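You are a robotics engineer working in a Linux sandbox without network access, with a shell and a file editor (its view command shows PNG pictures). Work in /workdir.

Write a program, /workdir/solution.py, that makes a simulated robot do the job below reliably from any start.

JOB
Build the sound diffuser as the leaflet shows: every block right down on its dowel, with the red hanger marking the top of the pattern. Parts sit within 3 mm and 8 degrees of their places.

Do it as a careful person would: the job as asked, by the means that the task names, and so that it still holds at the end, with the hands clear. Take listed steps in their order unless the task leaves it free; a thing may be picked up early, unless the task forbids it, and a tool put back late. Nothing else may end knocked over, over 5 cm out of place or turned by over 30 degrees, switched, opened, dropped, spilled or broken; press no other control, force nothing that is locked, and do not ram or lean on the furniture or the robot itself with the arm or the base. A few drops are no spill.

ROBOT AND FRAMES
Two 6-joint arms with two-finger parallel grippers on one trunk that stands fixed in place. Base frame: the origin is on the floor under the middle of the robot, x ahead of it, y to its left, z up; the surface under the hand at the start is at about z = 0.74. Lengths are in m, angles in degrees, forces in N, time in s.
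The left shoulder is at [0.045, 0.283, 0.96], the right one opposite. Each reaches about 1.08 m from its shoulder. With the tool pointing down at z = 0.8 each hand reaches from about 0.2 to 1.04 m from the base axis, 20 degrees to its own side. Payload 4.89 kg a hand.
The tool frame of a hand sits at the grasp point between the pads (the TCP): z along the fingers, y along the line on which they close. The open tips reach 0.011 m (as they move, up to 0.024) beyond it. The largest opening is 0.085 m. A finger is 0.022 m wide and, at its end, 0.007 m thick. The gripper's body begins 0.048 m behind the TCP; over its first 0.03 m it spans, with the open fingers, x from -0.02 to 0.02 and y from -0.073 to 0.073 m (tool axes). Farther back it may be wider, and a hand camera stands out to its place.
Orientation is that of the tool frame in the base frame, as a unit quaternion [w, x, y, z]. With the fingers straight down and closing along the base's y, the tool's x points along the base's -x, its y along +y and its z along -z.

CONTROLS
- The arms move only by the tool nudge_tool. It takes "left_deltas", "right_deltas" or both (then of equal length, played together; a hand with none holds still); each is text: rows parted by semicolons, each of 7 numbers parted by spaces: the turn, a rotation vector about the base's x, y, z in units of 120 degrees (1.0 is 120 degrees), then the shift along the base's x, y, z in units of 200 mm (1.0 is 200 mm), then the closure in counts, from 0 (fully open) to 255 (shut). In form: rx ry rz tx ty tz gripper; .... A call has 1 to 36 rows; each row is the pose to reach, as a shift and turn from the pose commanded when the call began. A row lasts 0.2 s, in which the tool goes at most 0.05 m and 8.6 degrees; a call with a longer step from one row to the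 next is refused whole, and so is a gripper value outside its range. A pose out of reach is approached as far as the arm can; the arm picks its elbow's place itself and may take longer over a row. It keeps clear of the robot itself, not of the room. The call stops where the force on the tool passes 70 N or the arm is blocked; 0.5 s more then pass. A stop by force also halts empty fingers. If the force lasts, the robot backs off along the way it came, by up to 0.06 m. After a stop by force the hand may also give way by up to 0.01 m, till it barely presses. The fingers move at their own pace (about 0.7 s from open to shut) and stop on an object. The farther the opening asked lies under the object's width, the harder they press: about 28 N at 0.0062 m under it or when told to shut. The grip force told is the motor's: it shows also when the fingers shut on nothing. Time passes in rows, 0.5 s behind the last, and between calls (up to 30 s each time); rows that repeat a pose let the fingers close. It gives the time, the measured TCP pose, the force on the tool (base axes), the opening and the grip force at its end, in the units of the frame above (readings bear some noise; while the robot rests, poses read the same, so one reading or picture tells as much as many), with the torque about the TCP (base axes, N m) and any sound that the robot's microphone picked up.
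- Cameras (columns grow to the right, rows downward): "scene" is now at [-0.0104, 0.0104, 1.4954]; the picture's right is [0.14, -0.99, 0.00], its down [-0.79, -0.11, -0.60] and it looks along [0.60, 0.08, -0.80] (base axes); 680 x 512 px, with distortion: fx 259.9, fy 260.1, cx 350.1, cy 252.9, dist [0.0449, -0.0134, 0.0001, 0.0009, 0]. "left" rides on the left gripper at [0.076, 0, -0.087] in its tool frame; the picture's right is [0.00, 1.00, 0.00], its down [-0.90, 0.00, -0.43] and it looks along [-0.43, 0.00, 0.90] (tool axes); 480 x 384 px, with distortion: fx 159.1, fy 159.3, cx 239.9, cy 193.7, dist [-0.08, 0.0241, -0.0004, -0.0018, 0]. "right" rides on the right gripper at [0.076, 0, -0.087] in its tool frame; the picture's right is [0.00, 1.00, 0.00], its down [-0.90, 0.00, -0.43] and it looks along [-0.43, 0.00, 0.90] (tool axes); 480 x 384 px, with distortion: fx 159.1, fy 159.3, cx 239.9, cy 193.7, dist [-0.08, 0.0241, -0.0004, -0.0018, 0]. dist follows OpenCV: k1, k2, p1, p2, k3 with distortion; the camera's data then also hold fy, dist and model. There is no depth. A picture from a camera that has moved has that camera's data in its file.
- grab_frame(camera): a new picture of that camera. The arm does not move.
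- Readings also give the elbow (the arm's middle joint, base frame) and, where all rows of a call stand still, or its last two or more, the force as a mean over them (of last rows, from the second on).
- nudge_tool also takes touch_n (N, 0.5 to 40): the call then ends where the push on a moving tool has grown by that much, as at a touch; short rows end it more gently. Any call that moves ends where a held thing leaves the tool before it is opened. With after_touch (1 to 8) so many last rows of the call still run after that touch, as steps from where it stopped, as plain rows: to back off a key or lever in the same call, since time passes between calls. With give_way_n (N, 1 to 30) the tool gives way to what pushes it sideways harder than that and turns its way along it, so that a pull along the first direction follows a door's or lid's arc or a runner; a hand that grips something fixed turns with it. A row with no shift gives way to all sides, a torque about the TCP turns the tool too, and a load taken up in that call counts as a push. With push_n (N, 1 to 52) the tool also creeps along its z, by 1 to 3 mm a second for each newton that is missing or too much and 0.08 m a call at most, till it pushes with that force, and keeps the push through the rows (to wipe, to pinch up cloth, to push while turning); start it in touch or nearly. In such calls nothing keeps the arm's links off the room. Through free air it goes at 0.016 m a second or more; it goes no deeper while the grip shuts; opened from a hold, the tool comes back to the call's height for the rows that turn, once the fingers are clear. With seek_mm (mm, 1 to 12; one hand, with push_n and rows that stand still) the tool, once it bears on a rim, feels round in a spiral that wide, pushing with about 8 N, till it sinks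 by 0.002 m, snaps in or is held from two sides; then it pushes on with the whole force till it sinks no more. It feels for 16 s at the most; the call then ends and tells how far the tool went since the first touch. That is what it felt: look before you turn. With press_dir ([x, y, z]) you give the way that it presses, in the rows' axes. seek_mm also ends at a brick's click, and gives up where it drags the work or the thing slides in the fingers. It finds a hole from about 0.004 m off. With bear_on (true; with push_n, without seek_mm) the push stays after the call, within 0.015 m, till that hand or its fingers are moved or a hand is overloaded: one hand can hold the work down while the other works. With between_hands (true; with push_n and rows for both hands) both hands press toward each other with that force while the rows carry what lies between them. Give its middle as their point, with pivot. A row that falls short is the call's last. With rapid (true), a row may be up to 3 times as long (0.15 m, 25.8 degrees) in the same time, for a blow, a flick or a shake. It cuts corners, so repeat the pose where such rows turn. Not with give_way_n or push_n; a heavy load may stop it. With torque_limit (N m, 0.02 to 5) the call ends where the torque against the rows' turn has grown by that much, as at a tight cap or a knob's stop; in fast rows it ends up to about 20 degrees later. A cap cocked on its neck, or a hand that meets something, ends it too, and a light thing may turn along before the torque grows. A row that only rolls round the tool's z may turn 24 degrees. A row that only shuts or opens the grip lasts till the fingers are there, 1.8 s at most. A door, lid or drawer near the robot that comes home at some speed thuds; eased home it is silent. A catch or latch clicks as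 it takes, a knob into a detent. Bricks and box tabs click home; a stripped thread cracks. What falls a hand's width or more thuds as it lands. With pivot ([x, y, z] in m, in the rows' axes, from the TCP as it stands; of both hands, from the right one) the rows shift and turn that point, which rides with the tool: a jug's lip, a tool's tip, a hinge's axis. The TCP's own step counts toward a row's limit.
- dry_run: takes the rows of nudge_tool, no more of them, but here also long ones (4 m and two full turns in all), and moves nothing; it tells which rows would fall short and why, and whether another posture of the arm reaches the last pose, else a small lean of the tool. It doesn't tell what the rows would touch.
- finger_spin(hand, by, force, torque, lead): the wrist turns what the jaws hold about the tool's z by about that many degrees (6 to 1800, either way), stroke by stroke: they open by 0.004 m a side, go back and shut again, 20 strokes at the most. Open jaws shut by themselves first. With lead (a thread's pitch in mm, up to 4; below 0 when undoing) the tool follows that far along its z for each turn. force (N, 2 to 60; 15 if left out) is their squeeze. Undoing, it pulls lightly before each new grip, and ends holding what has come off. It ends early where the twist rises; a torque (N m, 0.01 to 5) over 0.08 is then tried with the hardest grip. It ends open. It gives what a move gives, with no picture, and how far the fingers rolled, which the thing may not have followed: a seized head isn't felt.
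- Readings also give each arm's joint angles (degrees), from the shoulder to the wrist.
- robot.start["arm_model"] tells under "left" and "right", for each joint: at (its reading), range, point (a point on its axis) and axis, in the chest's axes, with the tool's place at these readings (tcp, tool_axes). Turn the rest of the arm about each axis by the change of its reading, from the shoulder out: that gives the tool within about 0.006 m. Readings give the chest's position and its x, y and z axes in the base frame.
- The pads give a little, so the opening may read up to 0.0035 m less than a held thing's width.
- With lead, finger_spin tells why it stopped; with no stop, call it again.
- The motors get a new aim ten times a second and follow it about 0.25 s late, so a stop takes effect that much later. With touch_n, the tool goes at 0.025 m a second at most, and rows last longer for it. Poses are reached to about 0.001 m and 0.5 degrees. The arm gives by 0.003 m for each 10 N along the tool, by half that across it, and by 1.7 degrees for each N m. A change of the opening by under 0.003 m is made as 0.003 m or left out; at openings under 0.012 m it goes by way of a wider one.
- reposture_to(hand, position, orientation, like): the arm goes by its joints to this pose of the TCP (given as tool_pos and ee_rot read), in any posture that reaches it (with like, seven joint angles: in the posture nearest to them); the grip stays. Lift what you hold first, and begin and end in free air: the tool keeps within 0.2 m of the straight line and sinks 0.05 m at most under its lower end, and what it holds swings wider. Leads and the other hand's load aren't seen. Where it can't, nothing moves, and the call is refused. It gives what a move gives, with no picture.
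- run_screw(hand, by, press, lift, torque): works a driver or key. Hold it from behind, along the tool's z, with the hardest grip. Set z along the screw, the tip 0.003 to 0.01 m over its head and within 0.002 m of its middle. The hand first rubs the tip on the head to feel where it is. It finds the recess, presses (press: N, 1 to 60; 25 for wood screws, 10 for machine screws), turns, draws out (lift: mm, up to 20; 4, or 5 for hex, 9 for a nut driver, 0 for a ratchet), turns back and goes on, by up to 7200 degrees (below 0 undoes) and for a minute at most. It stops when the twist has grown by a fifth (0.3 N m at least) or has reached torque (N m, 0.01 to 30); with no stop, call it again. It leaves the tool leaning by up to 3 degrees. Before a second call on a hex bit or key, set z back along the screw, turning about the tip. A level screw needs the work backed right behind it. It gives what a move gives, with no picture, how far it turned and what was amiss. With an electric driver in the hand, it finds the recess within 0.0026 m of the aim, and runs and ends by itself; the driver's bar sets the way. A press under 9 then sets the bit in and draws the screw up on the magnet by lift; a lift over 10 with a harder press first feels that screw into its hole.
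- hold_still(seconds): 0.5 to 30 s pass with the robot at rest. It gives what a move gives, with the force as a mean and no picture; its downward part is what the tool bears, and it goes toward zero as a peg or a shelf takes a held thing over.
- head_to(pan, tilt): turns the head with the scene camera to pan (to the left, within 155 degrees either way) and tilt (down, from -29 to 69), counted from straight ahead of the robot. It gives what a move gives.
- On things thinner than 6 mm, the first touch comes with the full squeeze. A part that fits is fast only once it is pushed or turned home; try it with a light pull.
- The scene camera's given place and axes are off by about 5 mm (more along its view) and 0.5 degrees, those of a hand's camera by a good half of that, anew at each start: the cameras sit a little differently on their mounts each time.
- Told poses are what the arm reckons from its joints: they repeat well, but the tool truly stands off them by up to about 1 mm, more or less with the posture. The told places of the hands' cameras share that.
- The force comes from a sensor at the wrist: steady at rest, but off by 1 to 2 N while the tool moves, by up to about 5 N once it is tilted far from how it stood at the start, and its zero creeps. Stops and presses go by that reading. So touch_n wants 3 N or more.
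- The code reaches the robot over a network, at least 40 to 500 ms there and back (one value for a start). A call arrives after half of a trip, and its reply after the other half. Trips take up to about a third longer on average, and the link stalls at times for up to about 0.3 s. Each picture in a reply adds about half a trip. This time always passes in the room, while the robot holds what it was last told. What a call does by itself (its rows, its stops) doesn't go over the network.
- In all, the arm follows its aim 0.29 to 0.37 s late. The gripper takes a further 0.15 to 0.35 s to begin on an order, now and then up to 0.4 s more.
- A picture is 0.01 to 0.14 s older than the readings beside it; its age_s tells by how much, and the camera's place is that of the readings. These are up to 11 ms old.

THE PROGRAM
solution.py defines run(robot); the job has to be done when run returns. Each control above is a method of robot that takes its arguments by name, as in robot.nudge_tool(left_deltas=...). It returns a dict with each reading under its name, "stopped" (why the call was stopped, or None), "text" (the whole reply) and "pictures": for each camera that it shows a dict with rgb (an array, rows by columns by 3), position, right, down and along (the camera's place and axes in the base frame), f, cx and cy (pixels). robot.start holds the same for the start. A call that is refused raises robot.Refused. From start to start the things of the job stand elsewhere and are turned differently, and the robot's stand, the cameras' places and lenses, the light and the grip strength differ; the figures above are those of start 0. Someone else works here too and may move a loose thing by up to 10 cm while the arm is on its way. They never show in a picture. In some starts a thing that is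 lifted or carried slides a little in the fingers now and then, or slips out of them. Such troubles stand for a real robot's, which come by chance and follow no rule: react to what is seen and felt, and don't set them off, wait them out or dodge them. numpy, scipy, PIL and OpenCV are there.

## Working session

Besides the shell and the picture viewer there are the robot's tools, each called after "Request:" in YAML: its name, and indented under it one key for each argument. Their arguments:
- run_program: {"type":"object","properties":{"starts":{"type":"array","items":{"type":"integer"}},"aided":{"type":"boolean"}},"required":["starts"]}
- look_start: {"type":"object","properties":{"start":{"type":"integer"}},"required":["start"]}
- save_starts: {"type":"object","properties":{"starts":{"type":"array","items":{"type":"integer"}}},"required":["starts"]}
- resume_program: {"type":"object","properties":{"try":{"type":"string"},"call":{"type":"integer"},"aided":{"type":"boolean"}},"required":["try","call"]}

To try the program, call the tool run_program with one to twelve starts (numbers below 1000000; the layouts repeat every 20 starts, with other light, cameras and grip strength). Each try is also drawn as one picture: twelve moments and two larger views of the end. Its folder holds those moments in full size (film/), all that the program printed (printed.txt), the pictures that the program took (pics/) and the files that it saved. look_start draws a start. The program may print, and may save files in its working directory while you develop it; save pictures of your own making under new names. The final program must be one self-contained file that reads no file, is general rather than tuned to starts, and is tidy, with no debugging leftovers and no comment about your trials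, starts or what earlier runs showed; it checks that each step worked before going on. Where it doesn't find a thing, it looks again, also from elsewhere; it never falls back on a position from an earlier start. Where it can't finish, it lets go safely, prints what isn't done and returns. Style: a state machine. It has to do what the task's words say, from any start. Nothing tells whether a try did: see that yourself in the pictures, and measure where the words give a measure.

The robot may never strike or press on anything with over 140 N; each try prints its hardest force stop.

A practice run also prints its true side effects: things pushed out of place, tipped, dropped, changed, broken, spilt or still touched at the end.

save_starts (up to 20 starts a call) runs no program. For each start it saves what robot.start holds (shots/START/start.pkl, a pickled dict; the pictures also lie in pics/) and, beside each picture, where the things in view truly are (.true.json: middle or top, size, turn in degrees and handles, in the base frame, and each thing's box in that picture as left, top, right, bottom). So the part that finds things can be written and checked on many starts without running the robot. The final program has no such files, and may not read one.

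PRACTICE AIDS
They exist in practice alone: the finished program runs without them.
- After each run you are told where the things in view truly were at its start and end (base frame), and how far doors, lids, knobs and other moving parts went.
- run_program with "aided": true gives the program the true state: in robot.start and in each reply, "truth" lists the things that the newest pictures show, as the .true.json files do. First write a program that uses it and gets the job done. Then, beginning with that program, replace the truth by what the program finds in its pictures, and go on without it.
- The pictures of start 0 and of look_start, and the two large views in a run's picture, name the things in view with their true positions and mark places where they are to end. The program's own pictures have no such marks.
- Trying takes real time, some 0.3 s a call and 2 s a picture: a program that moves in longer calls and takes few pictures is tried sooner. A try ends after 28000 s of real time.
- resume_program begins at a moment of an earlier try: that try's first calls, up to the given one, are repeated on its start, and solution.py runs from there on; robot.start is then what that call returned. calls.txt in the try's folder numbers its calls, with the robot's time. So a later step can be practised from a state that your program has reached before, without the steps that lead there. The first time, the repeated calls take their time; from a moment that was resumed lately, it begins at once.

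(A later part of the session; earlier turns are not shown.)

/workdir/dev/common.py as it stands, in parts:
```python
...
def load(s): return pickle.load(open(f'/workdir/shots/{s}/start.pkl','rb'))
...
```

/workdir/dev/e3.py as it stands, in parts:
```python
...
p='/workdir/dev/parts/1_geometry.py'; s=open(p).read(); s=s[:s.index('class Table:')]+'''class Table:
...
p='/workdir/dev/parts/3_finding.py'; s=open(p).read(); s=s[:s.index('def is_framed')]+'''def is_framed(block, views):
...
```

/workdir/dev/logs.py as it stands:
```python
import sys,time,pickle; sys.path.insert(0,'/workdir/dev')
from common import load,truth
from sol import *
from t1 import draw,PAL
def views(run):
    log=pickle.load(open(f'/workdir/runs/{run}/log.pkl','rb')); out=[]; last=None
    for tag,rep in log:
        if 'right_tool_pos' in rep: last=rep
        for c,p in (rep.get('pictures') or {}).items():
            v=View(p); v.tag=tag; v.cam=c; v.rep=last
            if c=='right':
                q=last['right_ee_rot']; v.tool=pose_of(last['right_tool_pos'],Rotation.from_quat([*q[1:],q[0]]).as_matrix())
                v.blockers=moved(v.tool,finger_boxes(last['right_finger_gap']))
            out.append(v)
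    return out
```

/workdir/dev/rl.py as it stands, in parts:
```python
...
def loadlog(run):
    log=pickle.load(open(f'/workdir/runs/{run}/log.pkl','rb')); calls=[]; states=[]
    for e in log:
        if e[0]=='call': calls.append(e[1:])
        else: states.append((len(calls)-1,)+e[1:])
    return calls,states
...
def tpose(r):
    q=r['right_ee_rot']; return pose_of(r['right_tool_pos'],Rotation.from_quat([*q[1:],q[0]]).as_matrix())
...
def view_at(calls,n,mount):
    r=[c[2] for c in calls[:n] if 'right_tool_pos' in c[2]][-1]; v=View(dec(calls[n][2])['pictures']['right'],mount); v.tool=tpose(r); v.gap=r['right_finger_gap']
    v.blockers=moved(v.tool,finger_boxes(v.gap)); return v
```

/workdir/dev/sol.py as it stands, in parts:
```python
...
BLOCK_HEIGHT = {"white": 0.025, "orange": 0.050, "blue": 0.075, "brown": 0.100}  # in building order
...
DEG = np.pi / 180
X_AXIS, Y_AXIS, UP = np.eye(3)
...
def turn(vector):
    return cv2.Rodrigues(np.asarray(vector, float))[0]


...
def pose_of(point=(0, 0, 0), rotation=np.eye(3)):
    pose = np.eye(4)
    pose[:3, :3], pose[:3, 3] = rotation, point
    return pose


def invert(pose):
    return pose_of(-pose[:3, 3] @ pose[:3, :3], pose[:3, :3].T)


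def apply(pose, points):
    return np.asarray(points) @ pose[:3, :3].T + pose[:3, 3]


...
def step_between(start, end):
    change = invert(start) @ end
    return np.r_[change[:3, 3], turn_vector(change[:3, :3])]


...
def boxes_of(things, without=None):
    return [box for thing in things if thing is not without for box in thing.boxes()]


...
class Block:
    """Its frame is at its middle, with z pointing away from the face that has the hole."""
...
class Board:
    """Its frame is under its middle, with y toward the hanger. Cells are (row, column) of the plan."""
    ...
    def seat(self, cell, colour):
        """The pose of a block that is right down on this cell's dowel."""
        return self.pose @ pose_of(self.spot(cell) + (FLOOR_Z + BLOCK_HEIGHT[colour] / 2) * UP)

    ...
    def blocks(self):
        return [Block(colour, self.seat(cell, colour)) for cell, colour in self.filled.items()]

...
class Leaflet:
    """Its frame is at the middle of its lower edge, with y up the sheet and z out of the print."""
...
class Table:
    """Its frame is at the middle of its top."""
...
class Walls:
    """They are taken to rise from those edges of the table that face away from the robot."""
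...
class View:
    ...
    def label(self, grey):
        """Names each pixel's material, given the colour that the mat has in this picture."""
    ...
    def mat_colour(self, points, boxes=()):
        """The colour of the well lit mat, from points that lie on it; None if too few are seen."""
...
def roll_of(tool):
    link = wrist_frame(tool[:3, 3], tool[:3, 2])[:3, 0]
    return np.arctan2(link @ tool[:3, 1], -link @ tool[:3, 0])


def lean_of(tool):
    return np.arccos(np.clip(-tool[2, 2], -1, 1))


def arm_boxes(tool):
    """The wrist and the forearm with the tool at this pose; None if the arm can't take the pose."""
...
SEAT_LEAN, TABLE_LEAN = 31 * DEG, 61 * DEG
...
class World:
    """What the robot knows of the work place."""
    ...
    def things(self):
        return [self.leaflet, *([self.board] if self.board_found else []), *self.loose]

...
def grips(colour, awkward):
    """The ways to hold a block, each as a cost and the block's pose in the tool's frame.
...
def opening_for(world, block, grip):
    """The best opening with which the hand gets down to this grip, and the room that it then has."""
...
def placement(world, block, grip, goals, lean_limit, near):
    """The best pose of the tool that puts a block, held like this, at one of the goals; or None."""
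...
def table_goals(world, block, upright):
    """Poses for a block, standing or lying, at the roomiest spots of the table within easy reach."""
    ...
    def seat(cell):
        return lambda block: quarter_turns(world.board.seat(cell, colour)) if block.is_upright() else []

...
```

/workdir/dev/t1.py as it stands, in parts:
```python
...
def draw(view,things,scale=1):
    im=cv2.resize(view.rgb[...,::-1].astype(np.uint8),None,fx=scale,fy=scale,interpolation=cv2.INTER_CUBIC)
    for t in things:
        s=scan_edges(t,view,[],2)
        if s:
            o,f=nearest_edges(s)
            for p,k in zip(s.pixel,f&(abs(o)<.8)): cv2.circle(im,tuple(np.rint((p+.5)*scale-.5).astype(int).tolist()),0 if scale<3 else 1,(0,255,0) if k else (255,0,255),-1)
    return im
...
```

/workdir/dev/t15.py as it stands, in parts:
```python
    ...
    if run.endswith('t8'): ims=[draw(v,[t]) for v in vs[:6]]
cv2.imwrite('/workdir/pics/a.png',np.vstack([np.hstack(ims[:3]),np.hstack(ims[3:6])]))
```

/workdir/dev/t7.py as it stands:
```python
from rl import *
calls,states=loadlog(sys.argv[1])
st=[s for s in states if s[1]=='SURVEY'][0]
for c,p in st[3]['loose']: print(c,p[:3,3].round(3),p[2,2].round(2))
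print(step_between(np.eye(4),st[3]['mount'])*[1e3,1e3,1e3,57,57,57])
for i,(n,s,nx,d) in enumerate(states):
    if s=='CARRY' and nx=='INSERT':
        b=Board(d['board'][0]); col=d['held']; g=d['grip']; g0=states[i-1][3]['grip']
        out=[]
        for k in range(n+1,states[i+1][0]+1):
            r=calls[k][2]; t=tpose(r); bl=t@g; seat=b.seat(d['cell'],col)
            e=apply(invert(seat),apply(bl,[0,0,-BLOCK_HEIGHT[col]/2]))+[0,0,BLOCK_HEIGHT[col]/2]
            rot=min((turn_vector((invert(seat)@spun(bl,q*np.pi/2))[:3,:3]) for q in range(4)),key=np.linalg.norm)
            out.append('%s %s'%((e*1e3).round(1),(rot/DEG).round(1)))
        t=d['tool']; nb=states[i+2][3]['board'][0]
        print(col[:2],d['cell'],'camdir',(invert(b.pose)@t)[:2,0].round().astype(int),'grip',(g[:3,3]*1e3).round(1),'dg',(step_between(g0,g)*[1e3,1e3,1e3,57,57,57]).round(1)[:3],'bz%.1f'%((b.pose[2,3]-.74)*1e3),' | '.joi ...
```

Request:
run_program:
  starts: [8,15,16,17,18,19]
  aided: true

```text
start 8: the program ran to its end; ended at 918 s after 509 calls; force stops 0; side effects: none; picture: runs/011_start8/film.png
truly, at the start (base frame, m): diffuser board middle [0.644, 0.017, 0.756], turned -45.0 degrees; diffuser block middle [0.477, -0.063, 0.752], turned 6.0 degrees; diffuser block middle [0.727, -0.305, 0.752], turned -51.0 degrees; diffuser block middle [0.557, -0.115, 0.752], turned 111.0 degrees; diffuser block middle [0.368, 0.06, 0.752], turned 98.0 degrees; diffuser block middle [0.686, -0.247, 0.765], turned 163.0 degrees; diffuser block middle [0.396, 0.155, 0.765], turned 160.0 degrees; diffuser block middle [0.815, -0.146, 0.765], turned -71.0 degrees; diffuser block middle [0.52, 0.265, 0.765], turned 115.0 degrees; diffuser block middle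 [0.476, 0.087, 0.777], turned -151.0 degrees; diffuser block middle [0.763, -0.09, 0.777], turned 179.0 degrees; diffuser block middle [0.964, -0.148, 0.777], turned -15.0 degrees; diffuser block middle [0.6, 0.317, 0.777], turned 77.0 degrees; diffuser block middle [0.541, 0.125, 0.79], turned -72.0 degrees; diffuser block middle [0.602, 0.188, 0.79], turned -56.0 degrees; diffuser block middle [0.837, -0.067, 0.79], turned 64.0 degrees
truly, at the end (base frame, m): diffuser board middle [0.643, 0.019, 0.756], turned -45.0 degrees; diffuser block middle [0.804, -0.055, 0.759], turned -86.0 degrees; diffuser block middle [0.661, 0.009, 0.772], turned -45.0 degrees; diffuser block middle [0.661, 0.066, 0.772], turned 134.0 degrees; diffuser block middle [0.394, 0.057, 0.759], turned -120.0 degrees; diffuser block middle [0.686, -0.247, 0.765], turned 163.0 degrees; diffuser block middle [0.396, 0.155, 0.765], turned 160.0 degrees; diffuser block middle [0.815, -0.146, 0.765], turned -71.0 degrees; diffuser block middle [0.52, 0.265, 0.765], turned 115.0 degrees; diffuser block middle [0.476, 0.087, 0.777], turned -151.0 degrees; diffuser block middle [0.763, -0.094, 0.777], turned 174.0 degrees; diffuser block middle [0.964, -0.148, 0.777], turned -15.0 degrees; diffuser block middle [0.6, 0.317, 0.777], turned 77.0 degrees; diffuser block middle [0.541, 0.125, 0.79], turned -72.0 degrees; diffuser block middle [0.602, 0.188, 0.79], turned -56.0 degrees; diffuser block middle [0.837, -0.067, 0.79], turned 64.0 degrees
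Not done: no block is right down on the dowels (row, column) [(0, 0), (0, 2), (0, 3), (1, 0), (1, 1), (1, 3), (2, 0), (2, 1), (2, 2), (2, 3), (3, 0), (3, 1), (3, 2), (3, 3)]. ['n.py", line 1726, in choose\n    self.count(f"set the {colour} blocks", 40)\n    ~~~~~~~~~~^^^^^^^^^^^^^^^^^^^^^^^^^^^^^^^^\n  File "solution.py", line 1507, in count\n    raise Stuck(f"could not {what}")\n<run_path>.Stuck: could not set the white blocks\n'] real 910s calls 510

start 15: the program ran to its end; ended at 876 s after 469 calls; force stops 0; side effects: none; picture: runs/011_start15/film.png
truly, at the start (base frame, m): diffuser board middle [0.576, 0.04, 0.756], turned -45.0 degrees; diffuser block middle [0.493, -0.113, 0.752], turned 31.0 degrees; diffuser block middle [0.756, -0.258, 0.752], turned -20.0 degrees; diffuser block middle [0.639, -0.2, 0.752], turned 121.0 degrees; diffuser block middle [0.27, 0.049, 0.752], turned -168.0 degrees; diffuser block middle [0.487, -0.199, 0.765], turned -156.0 degrees; diffuser block middle [0.299, 0.116, 0.765], turned -130.0 degrees; diffuser block middle [0.829, -0.238, 0.765], turned -39.0 degrees; diffuser block middle [0.395, 0.179, 0.765], turned 98.0 degrees; diffuser block middle [0.363, 0.084, 0.777], turned -108.0 degrees; diffuser block middle [0.679, -0.078, 0.777], turned 102.0 degrees; diffuser block middle [0.779, -0.137, 0.777], turned 137.0 degrees; diffuser block middle [0.49, 0.225, 0.777], turned 84.0 degrees; diffuser block middle [0.461, 0.142, 0.79], turned 137.0 degrees; diffuser block middle [0.53, 0.176, 0.79], turned -44.0 degrees; diffuser block middle [0.767, 0.008, 0.79], turned -176.0 degrees
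truly, at the end (base frame, m): diffuser board middle [0.576, 0.04, 0.756], turned -45.0 degrees; diffuser block middle [0.594, 0.087, 0.772], turned 45.0 degrees; diffuser block middle [0.685, -0.238, 0.759], turned -30.0 degrees; diffuser block middle [0.594, 0.03, 0.772], turned 135.0 degrees; diffuser block middle [0.483, 0.112, 0.752], turned -38.0 degrees; diffuser block middle [0.487, -0.199, 0.765], turned -156.0 degrees; diffuser block middle [0.299, 0.116, 0.765], turned -130.0 degrees; diffuser block middle [0.829, -0.238, 0.765], turned -39.0 degrees; diffuser block middle [0.395, 0.179, 0.765], turned 98.0 degrees; diffuser block middle [0.363, 0.084, 0.777], turned -108.0 degrees; diffuser block middle [0.679, -0.078, 0.777], turned 102.0 degrees; diffuser block middle [0.779, -0.137, 0.777], turned 137.0 degrees; diffuser block middle [0.49, 0.225, 0.777], turned 84.0 degrees; diffuser block middle [0.457, 0.146, 0.79], turned 135.0 degrees; diffuser block middle [0.53, 0.176, 0.79], turned -44.0 degrees; diffuser block middle [0.767, 0.008, 0.79], turned -176.0 degrees
Not done: no block is right down on the dowels (row, column) [(0, 0), (0, 2), (0, 3), (1, 0), (1, 1), (1, 3), (2, 0), (2, 1), (2, 2), (2, 3), (3, 0), (3, 1), (3, 2), (3, 3)]. ['n.py", line 1726, in choose\n    self.count(f"set the {colour} blocks", 40)\n    ~~~~~~~~~~^^^^^^^^^^^^^^^^^^^^^^^^^^^^^^^^\n  File "solution.py", line 1507, in count\n    raise Stuck(f"could not {what}")\n<run_path>.Stuck: could not set the white blocks\n'] real 833s calls 470

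start 16: the program ran to its end; ended at 888 s after 471 calls; force stops 0; side effects: none; picture: runs/011_start16/film.png
truly, at the start (base frame, m): diffuser board middle [0.627, 0.002, 0.756], turned -46.0 degrees; diffuser block middle [0.476, -0.064, 0.752], turned 163.0 degrees; diffuser block middle [0.741, -0.261, 0.752], turned -59.0 degrees; diffuser block middle [0.581, -0.197, 0.752], turned -104.0 degrees; diffuser block middle [0.331, -0.011, 0.752], turned 162.0 degrees; diffuser block middle [0.497, -0.187, 0.765], turned 40.0 degrees; diffuser block middle [0.38, 0.104, 0.765], turned 159.0 degrees; diffuser block middle [0.656, -0.298, 0.765], turned -68.0 degrees; diffuser block middle [0.427, 0.16, 0.765], turned 165.0 degrees; diffuser block middle [0.404, 0.022, 0.777], turned -82.0 degrees; diffuser block middle [0.715, -0.134, 0.777], turned -45.0 degrees; diffuser block middle [0.796, -0.195, 0.777], turned 88.0 degrees; diffuser block middle [0.481, 0.22, 0.777], turned 135.0 degrees; diffuser block middle [0.481, 0.11, 0.79], turned -19.0 degrees; diffuser block middle [0.538, 0.174, 0.79], turned -41.0 degrees; diffuser block middle [0.756, -0.071, 0.79], turned -114.0 degrees
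truly, at the end (base frame, m): diffuser board middle [0.627, 0.002, 0.756], turned -46.0 degrees; diffuser block middle [0.749, -0.354, 0.759], turned 180.0 degrees; diffuser block middle [0.646, -0.008, 0.772], turned -46.0 degrees; diffuser block middle [0.647, 0.048, 0.772], turned -46.0 degrees; diffuser block middle [0.561, 0.022, 0.772], turned -46.0 degrees; diffuser block middle [0.497, -0.187, 0.765], turned 40.0 degrees; diffuser block middle [0.38, 0.104, 0.765], turned 159.0 degrees; diffuser block middle [0.656, -0.298, 0.765], turned -68.0 degrees; diffuser block middle [0.427, 0.16, 0.765], turned 165.0 degrees; diffuser block middle [0.404, 0.022, 0.777], turned -82.0 degrees; diffuser block middle [0.715, -0.134, 0.777], turned -45.0 degrees; diffuser block middle [0.796, -0.195, 0.777], turned 88.0 degrees; diffuser block middle [0.481, 0.22, 0.777], turned 135.0 degrees; diffuser block middle [0.48, 0.111, 0.79], turned -18.0 degrees; diffuser block middle [0.448, -0.06, 0.79], turned -60.0 degrees; diffuser block middle [0.756, -0.071, 0.79], turned -114.0 degrees
Not done: no block is right down on the dowels (row, column) [(0, 0), (0, 2), (0, 3), (1, 0), (1, 1), (1, 3), (2, 1), (2, 2), (2, 3), (3, 0), (3, 1), (3, 2), (3, 3)]. ['n.py", line 1726, in choose\n    self.count(f"set the {colour} blocks", 40)\n    ~~~~~~~~~~^^^^^^^^^^^^^^^^^^^^^^^^^^^^^^^^\n  File "solution.py", line 1507, in count\n    raise Stuck(f"could not {what}")\n<run_path>.Stuck: could not set the white blocks\n'] real 857s calls 472

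start 17: the program ran to its end; ended at 591 s after 247 calls; force stops 0; side effects: none; picture: runs/011_start17/film.png
truly, at the start (base frame, m): diffuser board middle [0.597, 0.046, 0.756], turned -44.0 degrees; diffuser block middle [0.41, -0.051, 0.752], turned 76.0 degrees; diffuser block middle [0.592, -0.292, 0.752], turned -86.0 degrees; diffuser block middle [0.533, -0.194, 0.752], turned 135.0 degrees; diffuser block middle [0.276, 0.036, 0.752], turned 129.0 degrees; diffuser block middle [0.517, -0.119, 0.765], turned -160.0 degrees; diffuser block middle [0.319, 0.16, 0.765], turned -132.0 degrees; diffuser block middle [0.661, -0.26, 0.765], turned -79.0 degrees; diffuser block middle [0.454, 0.248, 0.765], turned -67.0 degrees; diffuser block middle [0.347, -0.014, 0.777], turned -2.0 degrees; diffuser block middle [0.683, -0.085, 0.777], turned -52.0 degrees; diffuser block middle [0.866, -0.192, 0.777], turned -79.0 degrees; diffuser block middle [0.436, 0.111, 0.777], turned -109.0 degrees; diffuser block middle [0.509, 0.169, 0.79], turned -20.0 degrees; diffuser block middle [0.544, 0.253, 0.79], turned 151.0 degrees; diffuser block middle [0.74, -0.016, 0.79], turned -28.0 degrees
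truly, at the end (base frame, m): diffuser board middle [0.593, 0.045, 0.756], turned -43.0 degrees; diffuser block middle [0.611, 0.036, 0.772], turned 47.0 degrees; diffuser block middle [0.61, 0.092, 0.772], turned -43.0 degrees; diffuser block middle [0.525, 0.061, 0.772], turned 136.0 degrees; diffuser block middle [0.586, -0.05, 0.772], turned 137.0 degrees; diffuser block middle [0.584, 0.007, 0.785], turned -134.0 degrees; diffuser block middle [0.657, 0.001, 0.788], turned 141.0 degrees; diffuser block middle [0.582, 0.063, 0.785], turned -44.0 degrees; diffuser block middle [0.498, 0.033, 0.785], turned -44.0 degrees; diffuser block middle [0.347, -0.014, 0.777], turned -2.0 degrees; diffuser block middle [0.568, -0.17, 0.777], turned -60.0 degrees; diffuser block middle [0.866, -0.192, 0.777], turned -79.0 degrees; diffuser block middle [0.436, 0.111, 0.777], turned -109.0 degrees; diffuser block middle [0.509, 0.169, 0.79], turned -20.0 degrees; diffuser block middle [0.544, 0.253, 0.79], turned 151.0 degrees; diffuser block middle [0.653, -0.225, 0.79], turned -30.0 degrees
Not done: no block is right down on the dowels (row, column) [(0, 0), (0, 2), (0, 3), (1, 0), (1, 3), (2, 1), (2, 3), (3, 1), (3, 2)]. [' choose\n    self.count(f"get a grip on a {colour} block", 4)\n    ~~~~~~~~~~^^^^^^^^^^^^^^^^^^^^^^^^^^^^^^^^^^^^^^\n  File "solution.py", line 1507, in count\n    raise Stuck(f"could not {what}")\n<run_path>.Stuck: could not get a grip on a orange block\n'] real 623s calls 248

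start 18: the program ran to its end; ended at 854 s after 307 calls; force stops 0; side effects: none; picture: runs/011_start18/film.png
truly, at the start (base frame, m): diffuser board middle [0.632, -0.005, 0.756], turned -44.0 degrees; diffuser block middle [0.359, -0.044, 0.752], turned 92.0 degrees; diffuser block middle [0.675, -0.262, 0.752], turned 32.0 degrees; diffuser block middle [0.705, -0.182, 0.752], turned -61.0 degrees; diffuser block middle [0.308, 0.042, 0.752], turned 69.0 degrees; diffuser block middle [0.564, -0.245, 0.765], turned 85.0 degrees; diffuser block middle [0.354, 0.122, 0.765], turned -43.0 degrees; diffuser block middle [0.72, -0.307, 0.765], turned -133.0 degrees; diffuser block middle [0.43, 0.167, 0.765], turned -25.0 degrees; diffuser block middle [0.461, -0.068, 0.777], turned -37.0 degrees; diffuser block middle [0.75, -0.114, 0.777], turned -105.0 degrees; diffuser block middle [0.836, -0.233, 0.777], turned 102.0 degrees; diffuser block middle [0.556, 0.202, 0.777], turned 101.0 degrees; diffuser block middle [0.417, 0.068, 0.79], turned -116.0 degrees; diffuser block middle [0.488, 0.106, 0.79], turned -63.0 degrees; diffuser block middle [0.796, -0.051, 0.79], turned 119.0 degrees
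truly, at the end (base frame, m): diffuser board middle [0.625, -0.005, 0.756], turned -44.0 degrees; diffuser block middle [0.643, -0.015, 0.772], turned 46.0 degrees; diffuser block middle [0.677, -0.2, 0.752], turned 30.0 degrees; diffuser block middle [0.548, -0.158, 0.752], turned -180.0 degrees; diffuser block middle [0.643, 0.042, 0.772], turned 46.0 degrees; diffuser block middle [0.564, -0.245, 0.765], turned 85.0 degrees; diffuser block middle [0.354, 0.122, 0.765], turned -43.0 degrees; diffuser block middle [0.72, -0.307, 0.765], turned -133.0 degrees; diffuser block middle [0.43, 0.167, 0.765], turned -25.0 degrees; diffuser block middle [0.461, -0.068, 0.777], turned -37.0 degrees; diffuser block middle [0.75, -0.114, 0.777], turned -105.0 degrees; diffuser block middle [0.836, -0.233, 0.777], turned 102.0 degrees; diffuser block middle [0.556, 0.202, 0.777], turned 101.0 degrees; diffuser block middle [0.417, 0.068, 0.79], turned -116.0 degrees; diffuser block middle [0.488, 0.106, 0.79], turned -63.0 degrees; diffuser block middle [0.796, -0.051, 0.79], turned 119.0 degrees
Not done: no block is right down on the dowels (row, column) [(0, 0), (0, 2), (0, 3), (1, 0), (1, 1), (1, 3), (2, 0), (2, 1), (2, 2), (2, 3), (3, 0), (3, 1), (3, 2), (3, 3)]. ['79, in carry\n    self.count(f"set a block on dowel {cell}", 20)\n    ~~~~~~~~~~^^^^^^^^^^^^^^^^^^^^^^^^^^^^^^^^^^^^\n  File "solution.py", line 1507, in count\n    raise Stuck(f"could not {what}")\n<run_path>.Stuck: could not set a block on dowel (2, 0)\n'] real 970s calls 308

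start 19: the program ran to its end; ended at 1276 s after 576 calls; force stops 0; side effects: none; picture: runs/011_start19/film.png
truly, at the start (base frame, m): diffuser board middle [0.573, -0.048, 0.756], turned -46.0 degrees; diffuser block middle [0.382, -0.072, 0.752], turned -174.0 degrees; diffuser block middle [0.705, -0.253, 0.752], turned -81.0 degrees; diffuser block middle [0.669, -0.186, 0.752], turned -39.0 degrees; diffuser block middle [0.302, 0.034, 0.752], turned -178.0 degrees; diffuser block middle [0.613, -0.22, 0.765], turned 148.0 degrees; diffuser block middle [0.357, 0.075, 0.765], turned -64.0 degrees; diffuser block middle [0.916, -0.217, 0.765], turned 83.0 degrees; diffuser block middle [0.394, 0.167, 0.765], turned 120.0 degrees; diffuser block middle [0.395, 0.016, 0.777], turned -47.0 degrees; diffuser block middle [0.703, -0.134, 0.777], turned 45.0 degrees; diffuser block middle [0.838, -0.127, 0.777], turned -174.0 degrees; diffuser block middle [0.54, 0.181, 0.777], turned 47.0 degrees; diffuser block middle [0.476, 0.09, 0.79], turned 32.0 degrees; diffuser block middle [0.617, 0.151, 0.79], turned -170.0 degrees; diffuser block middle [0.734, -0.078, 0.79], turned 133.0 degrees
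truly, at the end (base frame, m): diffuser board middle [0.573, -0.048, 0.756], turned -46.0 degrees; diffuser block middle [0.562, -0.143, 0.772], turned 134.0 degrees; diffuser block middle [0.592, -0.002, 0.772], turned -46.0 degrees; diffuser block middle [0.591, -0.058, 0.772], turned -46.0 degrees; diffuser block middle [0.507, -0.029, 0.772], turned 134.0 degrees; diffuser block middle [0.807, -0.247, 0.759], turned 151.0 degrees; diffuser block middle [0.648, -0.059, 0.785], turned -46.0 degrees; diffuser block middle [0.563, -0.029, 0.785], turned 134.0 degrees; diffuser block middle [0.688, -0.096, 0.759], turned 15.0 degrees; diffuser block middle [0.395, 0.016, 0.777], turned -47.0 degrees; diffuser block middle [0.709, -0.141, 0.777], turned 38.0 degrees; diffuser block middle [0.838, -0.127, 0.777], turned -174.0 degrees; diffuser block middle [0.54, 0.181, 0.777], turned 47.0 degrees; diffuser block middle [0.476, 0.09, 0.79], turned 32.0 degrees; diffuser block middle [0.617, 0.151, 0.79], turned -170.0 degrees; diffuser block middle [0.735, -0.077, 0.79], turned 130.0 degrees
Not done: no block is right down on the dowels (row, column) [(0, 0), (0, 2), (1, 0), (1, 3), (2, 1), (2, 2), (2, 3), (3, 0), (3, 1), (3, 2)]. ['.py", line 1726, in choose\n    self.count(f"set the {colour} blocks", 40)\n    ~~~~~~~~~~^^^^^^^^^^^^^^^^^^^^^^^^^^^^^^^^\n  File "solution.py", line 1507, in count\n    raise Stuck(f"could not {what}")\n<run_path>.Stuck: could not set the orange blocks\n'] real 1179s calls 577
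```

```bash
cd /workdir/dev; cat > story.py <<'EOF'
# compact story of a run: jobs, with the block's posture before and after
import sys,pickle,numpy as np
np.set_printoptions(suppress=True,linewidth=200)
log=pickle.load(open(f'/workdir/runs/{sys.argv[1]}/log.pkl','rb')); a=int(sys.argv[2]) if len(sys.argv)>2 else 0; b=int(sys.argv[3]) if len(sys.argv)>3 else 10**9
n=-1; pend=[]; line=''; prev=[]; truth=[]
def desc(c,p):
    t=min(truth,key=lambda t:np.linalg.norm(t['centre']-p[:3,3])) if truth else None
    return '%s(%.3f %.3f %.3f z%.2f%s)'%(c[:2],*p[:3,3],p[2,2],' e%.0f t%s'%(np.linalg.norm(t['centre']-p[:3,3])*1e3,t.get('tilt')) if t else '')
for e in log:
    if e[0]=='call':
        n+=1; _,name,kw,r=e
        if r.get('truth') and r['pictures']: truth=r['truth']
        if name=='grab_frame': pend.append('P')
        elif name=='nudge_tool': pend.append(('S' if 'seek_mm' in kw else 'T' if 'touch_n' in kw else '')+('!' if r['stopped'] else ''))
    else:
        _,s,nx,d=e; p=''.join(pend); pend=[]
        if s=='CHOOSE':
            if a<=n<=b and line: print(line)
            line='%d '%n
            if nx=='APPROACH':
                c,pose,g,gap=d['job']; t=pose@np.linalg.inv(g); line+=desc(c,pose)+'>%s l%.0f '%(d['cell'] or 'T',np.degrees(np.arccos(np.clip(-t[2,2],-1,1))))
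        else:
            line+={'APPROACH':'A','GRASP':'G','CARRY':'C','INSERT':'I','RELEASE':'R','SET_DOWN':'D','RECOVER':'DROP'}.get(s,s)+(':'+p if p not in('P','TP','') else '')+' '
            if s=='SURVEY' and n>30: line+=' '.join(desc(c,q) for c,q in d['loose'] if not any(np.allclose(q,o) for o in prev))+' '
        prev=[q for c,q in d['loose']]
print(line)
EOF
python3 story.py 011_start8 0 200; echo; python3 story.py 011_start17
```

```text
FIND_SCENE CALIBRATE:PPPP SURVEY:PPP READ_LEAFLET 
21 wh(0.557 -0.116 0.752 z1.00 e1 t0)>(0, 1) l0 A G C I:TT!P R 
34 wh(0.477 -0.062 0.753 z1.00 e1 t0)>(1, 2) l0 A G C I DROP SURVEY:PP wh(0.803 -0.055 0.759 z-0.00 e1 t90) 
48 INSPECT:PPP 
55 wh(0.368 0.061 0.753 z1.00 e1 t0)>(1, 2) l0 A G C I DROP SURVEY:PPPPP wh(0.622 0.017 0.782 z0.90 e2 t155) 
77 wh(0.622 0.017 0.782 z0.90 e2 t155)>T l17 A G C D:PT! R 
88 INSPECT:PPP 
94 wh(0.726 -0.305 0.753 z1.00 e1 t0)>(1, 2) l0 A G C I DROP SURVEY:PPP wh(0.694 0.010 0.772 z1.00 e1 t0) 
111 wh(0.694 0.010 0.772 z1.00 e1 t0)>T l12 A G C D:PT! R 
122 INSPECT:PPP 
129 wh(0.689 -0.158 0.753 z1.00 e1 t0)>(1, 2) l0 A G C I:T!T!PS!P R 
144 wh(0.394 0.057 0.753 z-1.00 e1 t180)>T l45 A G C D:PT! R 
155 wh(0.395 0.057 0.759 z0.00 e1 t90)>T l0 A G C D:PT! R 
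167 wh(0.394 0.057 0.760 z0.00 e1 t90)>T l0 A G C D:PT! R 
178 wh(0.393 0.057 0.760 z0.00 e1 t90)>T l0 A G C D:PT! R 
189 wh(0.393 0.057 0.760 z0.00 e1 t90)>T l0 A G C D:PT! R 
508 FINISH 

FIND_SCENE CALIBRATE:PPPP SURVEY:PPPP READ_LEAFLET 
21 wh(0.590 -0.290 0.753 z1.00 e3 t0)>(0, 1) l0 A G C I:TT!P R 
34 wh(0.409 -0.049 0.752 z1.00 e2 t0)>(1, 2) l0 A G C I:T!T!P R 
47 wh(0.533 -0.193 0.753 z1.00 e1 t0)>(2, 0) l0 A G C I:T!T!PS!P R 
62 wh(0.275 0.039 0.752 z1.00 e3 t0)>(3, 3) l0 A G C I DROP SURVEY:PP wh(0.586 -0.022 0.772 z1.00 e1 t0) 
77 wh(0.586 -0.022 0.772 z1.00 e1 t0)>T l1 A G C D:PT! R 
88 INSPECT:PPP 
95 wh(0.625 -0.168 0.752 z1.00 e1 t0)>(3, 3) l0 A G C I:TT!P R 
109 or(0.517 -0.118 0.765 z1.00 e1 t0)>(0, 3) l0 A G C I DROP SURVEY:PPPP or(0.613 0.065 0.810 z1.00 e1 t0) 
127 or(0.613 0.065 0.810 z1.00 e1 t0)>T l0 A G C D:PT! R 
138 INSPECT:PPP 
144 or(0.319 0.162 0.765 z1.00 e2 t0)>(0, 3) l0 A G C I DROP SURVEY:PP or(0.657 0.002 0.787 z-0.03 e2 t88) 
158 or(0.660 -0.260 0.765 z1.00 e1 t0)>(1, 1) l0 A G C I:TT!P R 
171 or(0.583 -0.182 0.765 z1.00 e1 t0)>(2, 2) l0 A G C I:T!T!P R 
184 or(0.454 0.253 0.764 z1.00 e5 t0)>(3, 0) l2 A G C I:TT!P R 
197 br(0.740 -0.015 0.790 z1.00 e1 t0)>T l0 A G C D:PT! R 
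208 or(0.657 0.001 0.789 z-0.03 e1 t88)>T l42 A 
210 bl(0.682 -0.084 0.778 z1.00 e2 t0)>T l0 A G C D:PT! R 
221 SURVEY:PP or(0.657 0.001 0.789 z-0.03 e1 t88) 
225 or(0.657 0.001 0.789 z-0.03 e1 t88)>T l41 A 
227 SURVEY:PP or(0.657 0.002 0.788 z0.03 e1 t88) 
231 or(0.657 0.002 0.788 z0.03 e1 t88)>T l33 A 
233 SURVEY:PP or(0.657 0.002 0.786 z0.03 e2 t88) 
237 or(0.657 0.002 0.786 z0.03 e2 t88)>T l32 A 
239 SURVEY:PP or(0.657 0.002 0.788 z-0.03 e1 t88) 
244 or(0.657 0.002 0.788 z-0.03 e1 t88)>T l42 A 
246 FINISH 
```

```bash
cd /workdir/dev; python3 story.py 011_start18 | cut -c1-420; echo; python3 story.py 011_start19 0 260 | cut -c1-250
```

```text
FIND_SCENE CALIBRATE:PPPP SURVEY:PPP READ_LEAFLET 
20 wh(0.706 -0.181 0.753 z1.00 e2 t0)>(0, 1) l0 A G C I DROP SURVEY:PP wh(0.615 0.041 0.779 z0.00 e2 t90) 
35 wh(0.615 0.041 0.779 z0.00 e2 t90)>T l38 A 
38 wh(0.616 0.041 0.779 z0.00 e1 t90)>T l38 A 
40 wh(0.615 0.041 0.780 z-0.01 e1 t90)>T l45 A G C D:PT! R 
51 INSPECT:PPP 
57 wh(0.307 0.042 0.752 z1.00 e1 t0)>(0, 1) l0 A G C I:T!T!P R 
70 wh(0.360 -0.044 0.753 z1.00 e1 t0)>(1, 2) l0 A G C I:T!T!P R 
83 wh(0.676 -0.262 0.752 z1.00 e1 t0)>(2, 0) l0 A G C I:T!T!PSP C C I:T!T!PSP C I:T!T!PSP C D:PT! R 
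116 wh(0.678 -0.200 0.753 z1.00 e1 t0)>(2, 0) l0 A G C I:T!T!PSP C C I DROP SURVEY:PPP wh(0.305 0.058 0.752 z1.00 e81 t0) 
141 INSPECT:PPP 
148 wh(0.305 0.058 0.752 z1.00 e81 t0)>(2, 0) l0 A 
150 SURVEY:PPP wh(0.593 0.021 0.780 z0.95 e1 t18) 
158 wh(0.593 0.021 0.780 z0.95 e1 t18)>T l15 A G C D:PT! R 
169 wh(0.677 -0.200 0.753 z1.00 e1 t0)>(2, 0) l0 A G C I:T!T!PSP C I:T!T!PSP C I:T!T!PSP C D:PT! R 
201 wh(0.678 -0.200 0.753 z1.00 e1 t0)>(2, 0) l0 A G C I:T!T!PSP C C C I:T!T!PSP C I:T!T!PSP C D:! DROP SURVEY:PP wh(0.612 -0.070 0.772 z1.00 e1 t0) 
237 wh(0.612 -0.070 0.772 z1.00 e1 t0)>T l1 A G C D:PT! R 
248 INSPECT:PPP 
255 wh(0.677 -0.200 0.753 z1.00 e1 t0)>(2, 0) l0 A G C I:T!T!PSP C I:T!T!P C I:T!T!PSP C D:PT! R 
285 wh(0.677 -0.200 0.753 z1.00 e1 t0)>(2, 0) l0 A G C I:T!T!P C I:T!T!P C FINISH D:PT! R 
306 FINISH 

FIND_SCENE CALIBRATE:PPPP SURVEY:PPP READ_LEAFLET 
20 wh(0.707 -0.252 0.753 z1.00 e2 t0)>(0, 1) l0 A G C I:T!T!P R 
33 wh(0.669 -0.185 0.753 z1.00 e2 t0)>(1, 2) l0 A G C I:T!T!P R 
46 wh(0.303 0.035 0.752 z1.00 e1 t0)>(2, 0) l0 A G C I DROP SURVEY:PPPPPPPPP wh(0.595 -0.030 0.798 z1.00 e2 t0) 
77 wh(0.595 -0.030 0.798 z1.00 e2 t0)>T l1 A G C D:PT! R 
88 INSPECT:PPP 
94 wh(0.750 -0.273 0.753 z1.00 e1 t0)>(2, 0) l0 A G C I:TT!P R 
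107 wh(0.383 -0.072 0.753 z1.00 e1 t0)>(3, 3) l0 A G C I:T!T!PS!P R 
122 or(0.395 0.167 0.765 z1.00 e1 t0)>(0, 3) l0 A G C I DROP SURVEY:PP or(0.690 -0.095 0.759 z-0.01 e2 t90) 
136 or(0.614 -0.219 0.765 z1.00 e1 t0)>(0, 3) l0 A G C I DROP SURVEY:PPP or(0.728 0.039 0.760 z0.00 e1 t90) 
153 or(0.358 0.076 0.765 z1.00 e1 t0)>(0, 3) l0 A G C I:TT!P R 
166 or(0.918 -0.217 0.765 z1.00 e2 t0)>(1, 1) l8 A G C I:T!T!P R 
179 or(0.728 0.039 0.760 z0.00 e1 t90)>T l0 A G C D:PT! R 
190 or(0.807 -0.245 0.760 z0.00 e1 t90)>T l0 A G C D:PT! R 
201 or(0.807 -0.246 0.760 z0.00 e2 t90)>T l0 A G C D:PT! R 
212 or(0.807 -0.246 0.760 z0.00 e1 t90)>T l0 A G C D:PT! R 
223 or(0.807 -0.245 0.760 z0.00 e1 t90)>T l0 A G C D:PT! R 
234 or(0.807 -0.246 0.760 z0.00 e1 t90)>T l0 A G C D:PT! R 
245 or(0.808 -0.245 0.760 z0.00 e1 t90)>T l0 A G C D:PT! R 
575 FINISH 
```

```bash
cd /workdir/dev; cat >> rl.py <<'EOF'
def world_at(states,n):
    d=[s for s in states if s[0]<=n][-1][3]; w=World(); w.table=Table(*d['table']); w.walls=Walls(w.table); w.walls.pose=d['walls']; w.leaflet=Leaflet(d['leaflet']); w.mat=d['mat']; w.plan=d['plan']
    w.board=Board(d['board'][0],d['board'][1]); w.board_found=d['board'][2]; w.loose=[Block(*x) for x in d['loose']]
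    if d['held']: w.held=Block(d['held'],d['tool']@d['grip'])
    return w,d
def lview(calls,n,w,d):
    v=view_at(calls,n,d['mount']); g=v.mat_colour(w.mat,boxes_of(w.things())); v.label(d['grey'] if g is None else g); return v
EOF
cat > t17.py <<'EOF'
from rl import *
calls,states=loadlog('011_start19'); w,d=world_at(states,190)
b=[x for x in w.loose if x.colour=='orange' and x.pose[0,3]>.8][0]; print(b.pose.round(2))
goals=table_goals(w,b,True); print(len(goals),goals[0].round(2))
verticals=np.array([g[2,:3] for g in goals])
for cost,grip in grips('orange',False):
    tool=b.pose@invert(grip); gl=np.arccos(np.clip(np.max(-verticals @ grip[2, :3], initial=-1), -1, 1))
    if lean_of(tool)<TABLE_LEAN and gl<TABLE_LEAN and abs(tool[2,1])<.75:
        print(round(lean_of(tool)/DEG),round(gl/DEG),round(roll_of(tool)/DEG),arm_boxes(tool) is not None,opening_for(w,b,grip),placement(w,b,grip,goals,TABLE_LEAN,tool) is not None)
calls,states=loadlog('011_start8'); w,d=world_at(states,167)
for b in [x for x in w.loose if x.colour=='white']:
  print(b.pose.round(2))
  goals=table_goals(w,b,True); print(len(goals),goals[0][:3,3].round(2))
  verticals=np.array([g[2,:3] for g in goals])
  for cost,grip in grips('white',False):
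    tool=b.pose@invert(grip); gl=np.arccos(np.clip(np.max(-verticals @ grip[2, :3], initial=-1), -1, 1))
    if lean_of(tool)<TABLE_LEAN and gl<TABLE_LEAN and abs(tool[2,1])<.75:
        print(round(lean_of(tool)/DEG),round(gl/DEG),round(roll_of(tool)/DEG),arm_boxes(tool) is not None,opening_for(w,b,grip),placement(w,b,grip,goals,TABLE_LEAN,tool) is not None)
EOF
python3 t17.py; python3 t7.py 011_start18 2>&1 | tail -16 | cut -c1-330
```

```text
[[ 0.   -0.87  0.5   0.81]
 [ 0.    0.5   0.87 -0.25]
 [-1.   -0.    0.    0.76]
 [ 0.    0.    0.    1.  ]]
24 [[ 1.    0.    0.    0.75]
 [ 0.    1.    0.   -0.27]
 [ 0.    0.    1.    0.76]
 [ 0.    0.    0.    1.  ]]
30 60 -45 True (0.064, np.float64(0.0005119188012625842)) False
37 52 -41 True (None, 0.0005) True
37 52 -41 True (None, 0.0005) True
45 45 -37 False (None, 0.0005) True
45 45 -36 False (None, 0.0005) True
52 38 -32 False (None, 0.0005) True
52 38 -32 False (None, 0.0005) True
60 30 -27 False (None, 0.0005) True
60 30 -26 False (None, 0.0005) True
60 30 153 False (None, 0.0005) True
60 30 154 False (None, 0.0005) True
52 38 148 False (None, 0.0005) True
52 38 148 False (None, 0.0005) True
45 45 143 False (None, 0.0005) True
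45 45 144 False (None, 0.0005) True
37 52 139 True (None, 0.0005) True
37 52 139 True (None, 0.0005) True
30 60 135 True (None, 0.0005) True
[[ 0.   -0.26 -0.96  0.8 ]
 [-0.   -0.96  0.26 -0.05]
 [-1.   -0.   -0.    0.76]
 [ 0.    0.    0.    1.  ]]
24 [ 0.8  -0.27  0.75]
30 60 -146 True (None, 0.0005) False
38 52 -147 True (None, 0.0005) False
38 52 -147 True (None, 0.0005) True
45 45 -149 True (None, 0.0005) True
45 45 -148 True (None, 0.0005) True
53 38 -151 True (None, 0.0005) True
53 38 -151 True (None, 0.0005) True
60 30 -155 True (None, 0.0005) True
60 30 -155 True (None, 0.0005) True
60 30 25 True (None, 0.0005) True
60 30 25 True (None, 0.0005) True
53 38 29 True (None, 0.0005) True
53 38 29 True (None, 0.0005) True
45 45 31 True (None, 0.0005) True
45 45 32 True (None, 0.0005) True
38 52 33 True (None, 0.0005) True
38 52 33 True (None, 0.0005) True
30 60 34 True (None, 0.0005) True
[[-0.   -0.49  0.87  0.39]
 [-0.   -0.87 -0.49  0.06]
 [ 1.   -0.    0.    0.76]
 [ 0.    0.    0.    1.  ]]
24 [0.39 0.06 0.75]
60 30 -147 True (None, 0.0005) True
60 30 -148 True (None, 0.0005) True
52 38 -141 True (None, 0.0005) True
52 38 -141 True (None, 0.0005) True
45 45 -135 True (None, 0.0005) True
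45 45 -135 True (None, 0.0005) True
37 52 -129 True (None, 0.0005) True
37 52 -130 True (None, 0.0005) True
30 60 -125 True (None, 0.0005) True
30 60 55 True (None, 0.0005) False
37 52 51 True (None, 0.0005) True
37 52 50 True (None, 0.0005) True
45 45 45 True (None, 0.0005) True
45 45 45 True (None, 0.0005) True
52 38 39 True (None, 0.0005) True
52 38 39 True (None, 0.0005) True
60 30 33 True (None, 0.0005) True
60 30 32 True (None, 0.0005) True
orange [ 0.565 -0.245  0.765] 1.0
brown [ 0.797 -0.051  0.79 ] 1.0
orange [0.429 0.168 0.765] 1.0
blue [ 0.462 -0.068  0.778] 1.0
orange [ 0.722 -0.307  0.765] 1.0
orange [0.354 0.123 0.765] 1.0
[-0.89116637  4.20349529 -4.61037484  0.07318931  0.09387646  0.06536876]
wh (0, 1) camdir [ 0 -1] grip [ 0.5 -0.  22.7] dg [-0.  -0.   0.2] bz0.1 [36.2 -3.7 45.6] [-0.   0.1 -0.1] | [-28.7   3.   66. ] [ 0.2  0.  -0.1] bmove [0. 0. 0. 0.]
Traceback (most recent call last):
  File "/workdir/dev/t7.py", line 11, in <module>
    r=calls[k][2]; t=tpose(r); bl=t@g; seat=b.seat(d['cell'],col)
                     ~~~~~^^^
  File "/workdir/dev/rl.py", line 12, in tpose
    q=r['right_ee_rot']; return pose_of(r['right_tool_pos'],Rotation.from_quat([*q[1:],q[0]]).as_matrix())
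      ~^^^^^^^^^^^^^^^^
KeyError: 'right_ee_rot'
```

```bash
cd /workdir/dev; cat > t7.py <<'EOF'
from rl import *
calls,states=loadlog(sys.argv[1]); a,z=(int(x) for x in sys.argv[2:4]) if len(sys.argv)>2 else (0,10**6)
for i,(n,s,nx,d) in enumerate(states):
    if s=='CARRY' and nx=='INSERT' and a<=n<=z:
        b=Board(d['board'][0]); col=d['held']; g=d['grip']; out=[]
        for k in range(n,states[i+1][0]+1):
            r=calls[k][2]
            if calls[k][0]=='grab_frame':
                tb=[t for t in r.get('truth',[]) if 'board' in t['name']]
                if tb:
                    T=Board(pose_of([*(np.array(tb[0]['centre'])-turn(tb[0]['yaw']*DEG*UP)@[0,.014,0])[:2],.74],turn(tb[0]['yaw']*DEG*UP))); se=T.seat(d['cell'],col)
                    t=min(r['truth'],key=lambda t:np.linalg.norm(t['centre']-se[:3,3]))
                    out.append('true %s t%s'%((apply(invert(se),t['centre'])*1e3).round(),t['tilt']))
                continue
            t=tpose(r); bl=t@g; seat=b.seat(d['cell'],col)
            e=apply(invert(seat),apply(bl,[0,0,-BLOCK_HEIGHT[col]/2]))+[0,0,BLOCK_HEIGHT[col]/2]
            out.append('%s'%((e*1e3).round(1))+(' '+r['stopped'][-90:] if 'seek_mm' in calls[k][1] and r['stopped'] else ''))
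        e=states[i+1][3]
        print(n,col[:2],d['cell'],'grip',(g[:3,3]*1e3).round(1),'>',(e['grip'][:3,3]*1e3).round(1),' | '.join(out),'bmove',(step_between(b.pose,e['board'][0])*[1e3,1e3,1e3,57,57,57]).round(1)[[0,1,2,5]])
EOF
python3 t7.py 011_start18 50 135; cat > v.py <<'EOF'
# v.py RUN n1 n2 ...: the pictures with the world's outlines at that time
from rl import *
calls,states=loadlog(sys.argv[1]); ims=[]
for n in map(int,sys.argv[2:]):
    while calls[n][0]!='grab_frame': n+=1
    m=min(s[0] for s in states if s[0]>=n); w,d=world_at(states,m); v=lview(calls,n,w,d)
    im=draw(v,[w.board]+w.board.blocks()+w.loose+([w.held] if w.held and m==n else []),2)[100:740,160:800].copy(); cv2.putText(im,str(n),(5,25),0,.8,(0,255,255),2); ims.append(im)
while len(ims)%3 and len(ims)>3: ims.append(ims[0]*0)
cv2.imwrite('/workdir/pics/a.png',np.vstack([np.hstack(ims[i:i+3]) for i in range(0,len(ims),3)]))
EOF
python3 v.py 011_start18 85 90 93 136 138 140
```

```text
64 wh (0, 1) grip [-0.7 -0.  22.6] > [-0.5 -0.  22.6] true [ 0.  0. 28.] t0 | [-0.2 -0.4 10.9] | [0.  0.2 0.1] | true [0. 0. 1.] t0 bmove [ 0.1 -0.3  0.1 -0.1]
77 wh (1, 2) grip [ 0.8  0.  27. ] > [ 0.9  0.  26.9] true [-20.  -6. -16.] t0 | [ 0.1 -0.2 12.1] | [ 0.1 -0.1  0.4] | true [-1.  0.  1.] t0 bmove [0.4 0.5 0.1 0. ]
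90 wh (2, 0) grip [-0.7  0.  22.7] > [-0.7  0.  22.4] true [-0. -0. 28.] t0 | [-0.4 -0.2 10.8] | [-0.1 -0.2 10.4] | true [-1.  0. 11.] t1 | [-3.1 -7.7 -0.7] | true [ 0.  0. -0.] t0 bmove [-3.3  5.5 -0.2  0.7]
98 wh (2, 0) grip [-0.7  0.  21.6] > [-0.7  0.  21.4] true [ 4. 12. 28.] t0 | [-0.  -0.2 13.5] | [ 0.   0.  12.7] | true [ 0. 12. 13.] t2 | [ 2.8  1.2 12.5] | true [ 4. 13. 13.] t2 bmove [-0.2 -0.4 -0.2  0. ]
105 wh (2, 0) grip [-0.9  0.  21.2] > [-0.9  0.  21.1] true [ 1. 10. 25.] t3 | [ 0.2 -0.1 13.1] | [ 0.2  0.2 12.8] | true [ 0. 12. 13.] t2 | [ 3.1  1.  12.6] | true [ 4. 13. 13.] t2 bmove [ 0.  -0.3  0.  -0.1]
123 wh (2, 0) grip [ 0.5 -0.  21.8] > [ 1.   0.  19.9] true [ 1. 12. 28.] t0 | [ 0.1 -0.4 12.9] | [ 0.   0.1 10.1] | true [ 1. 12. 13.] t9 | [-0.9 -1.8 10.1] | true [-1.  9. 12.] t9 bmove [0.  4.6 0.2 0. ]
131 wh (2, 0) grip [ 1.5  0.  19.9] > [ 1.5  0.  19.9] true [-0. 17. 29.] t1 | [19.5  5.  30.1] | [-20.   46.7  50.1] bmove [0. 0. 0. 0.]
```

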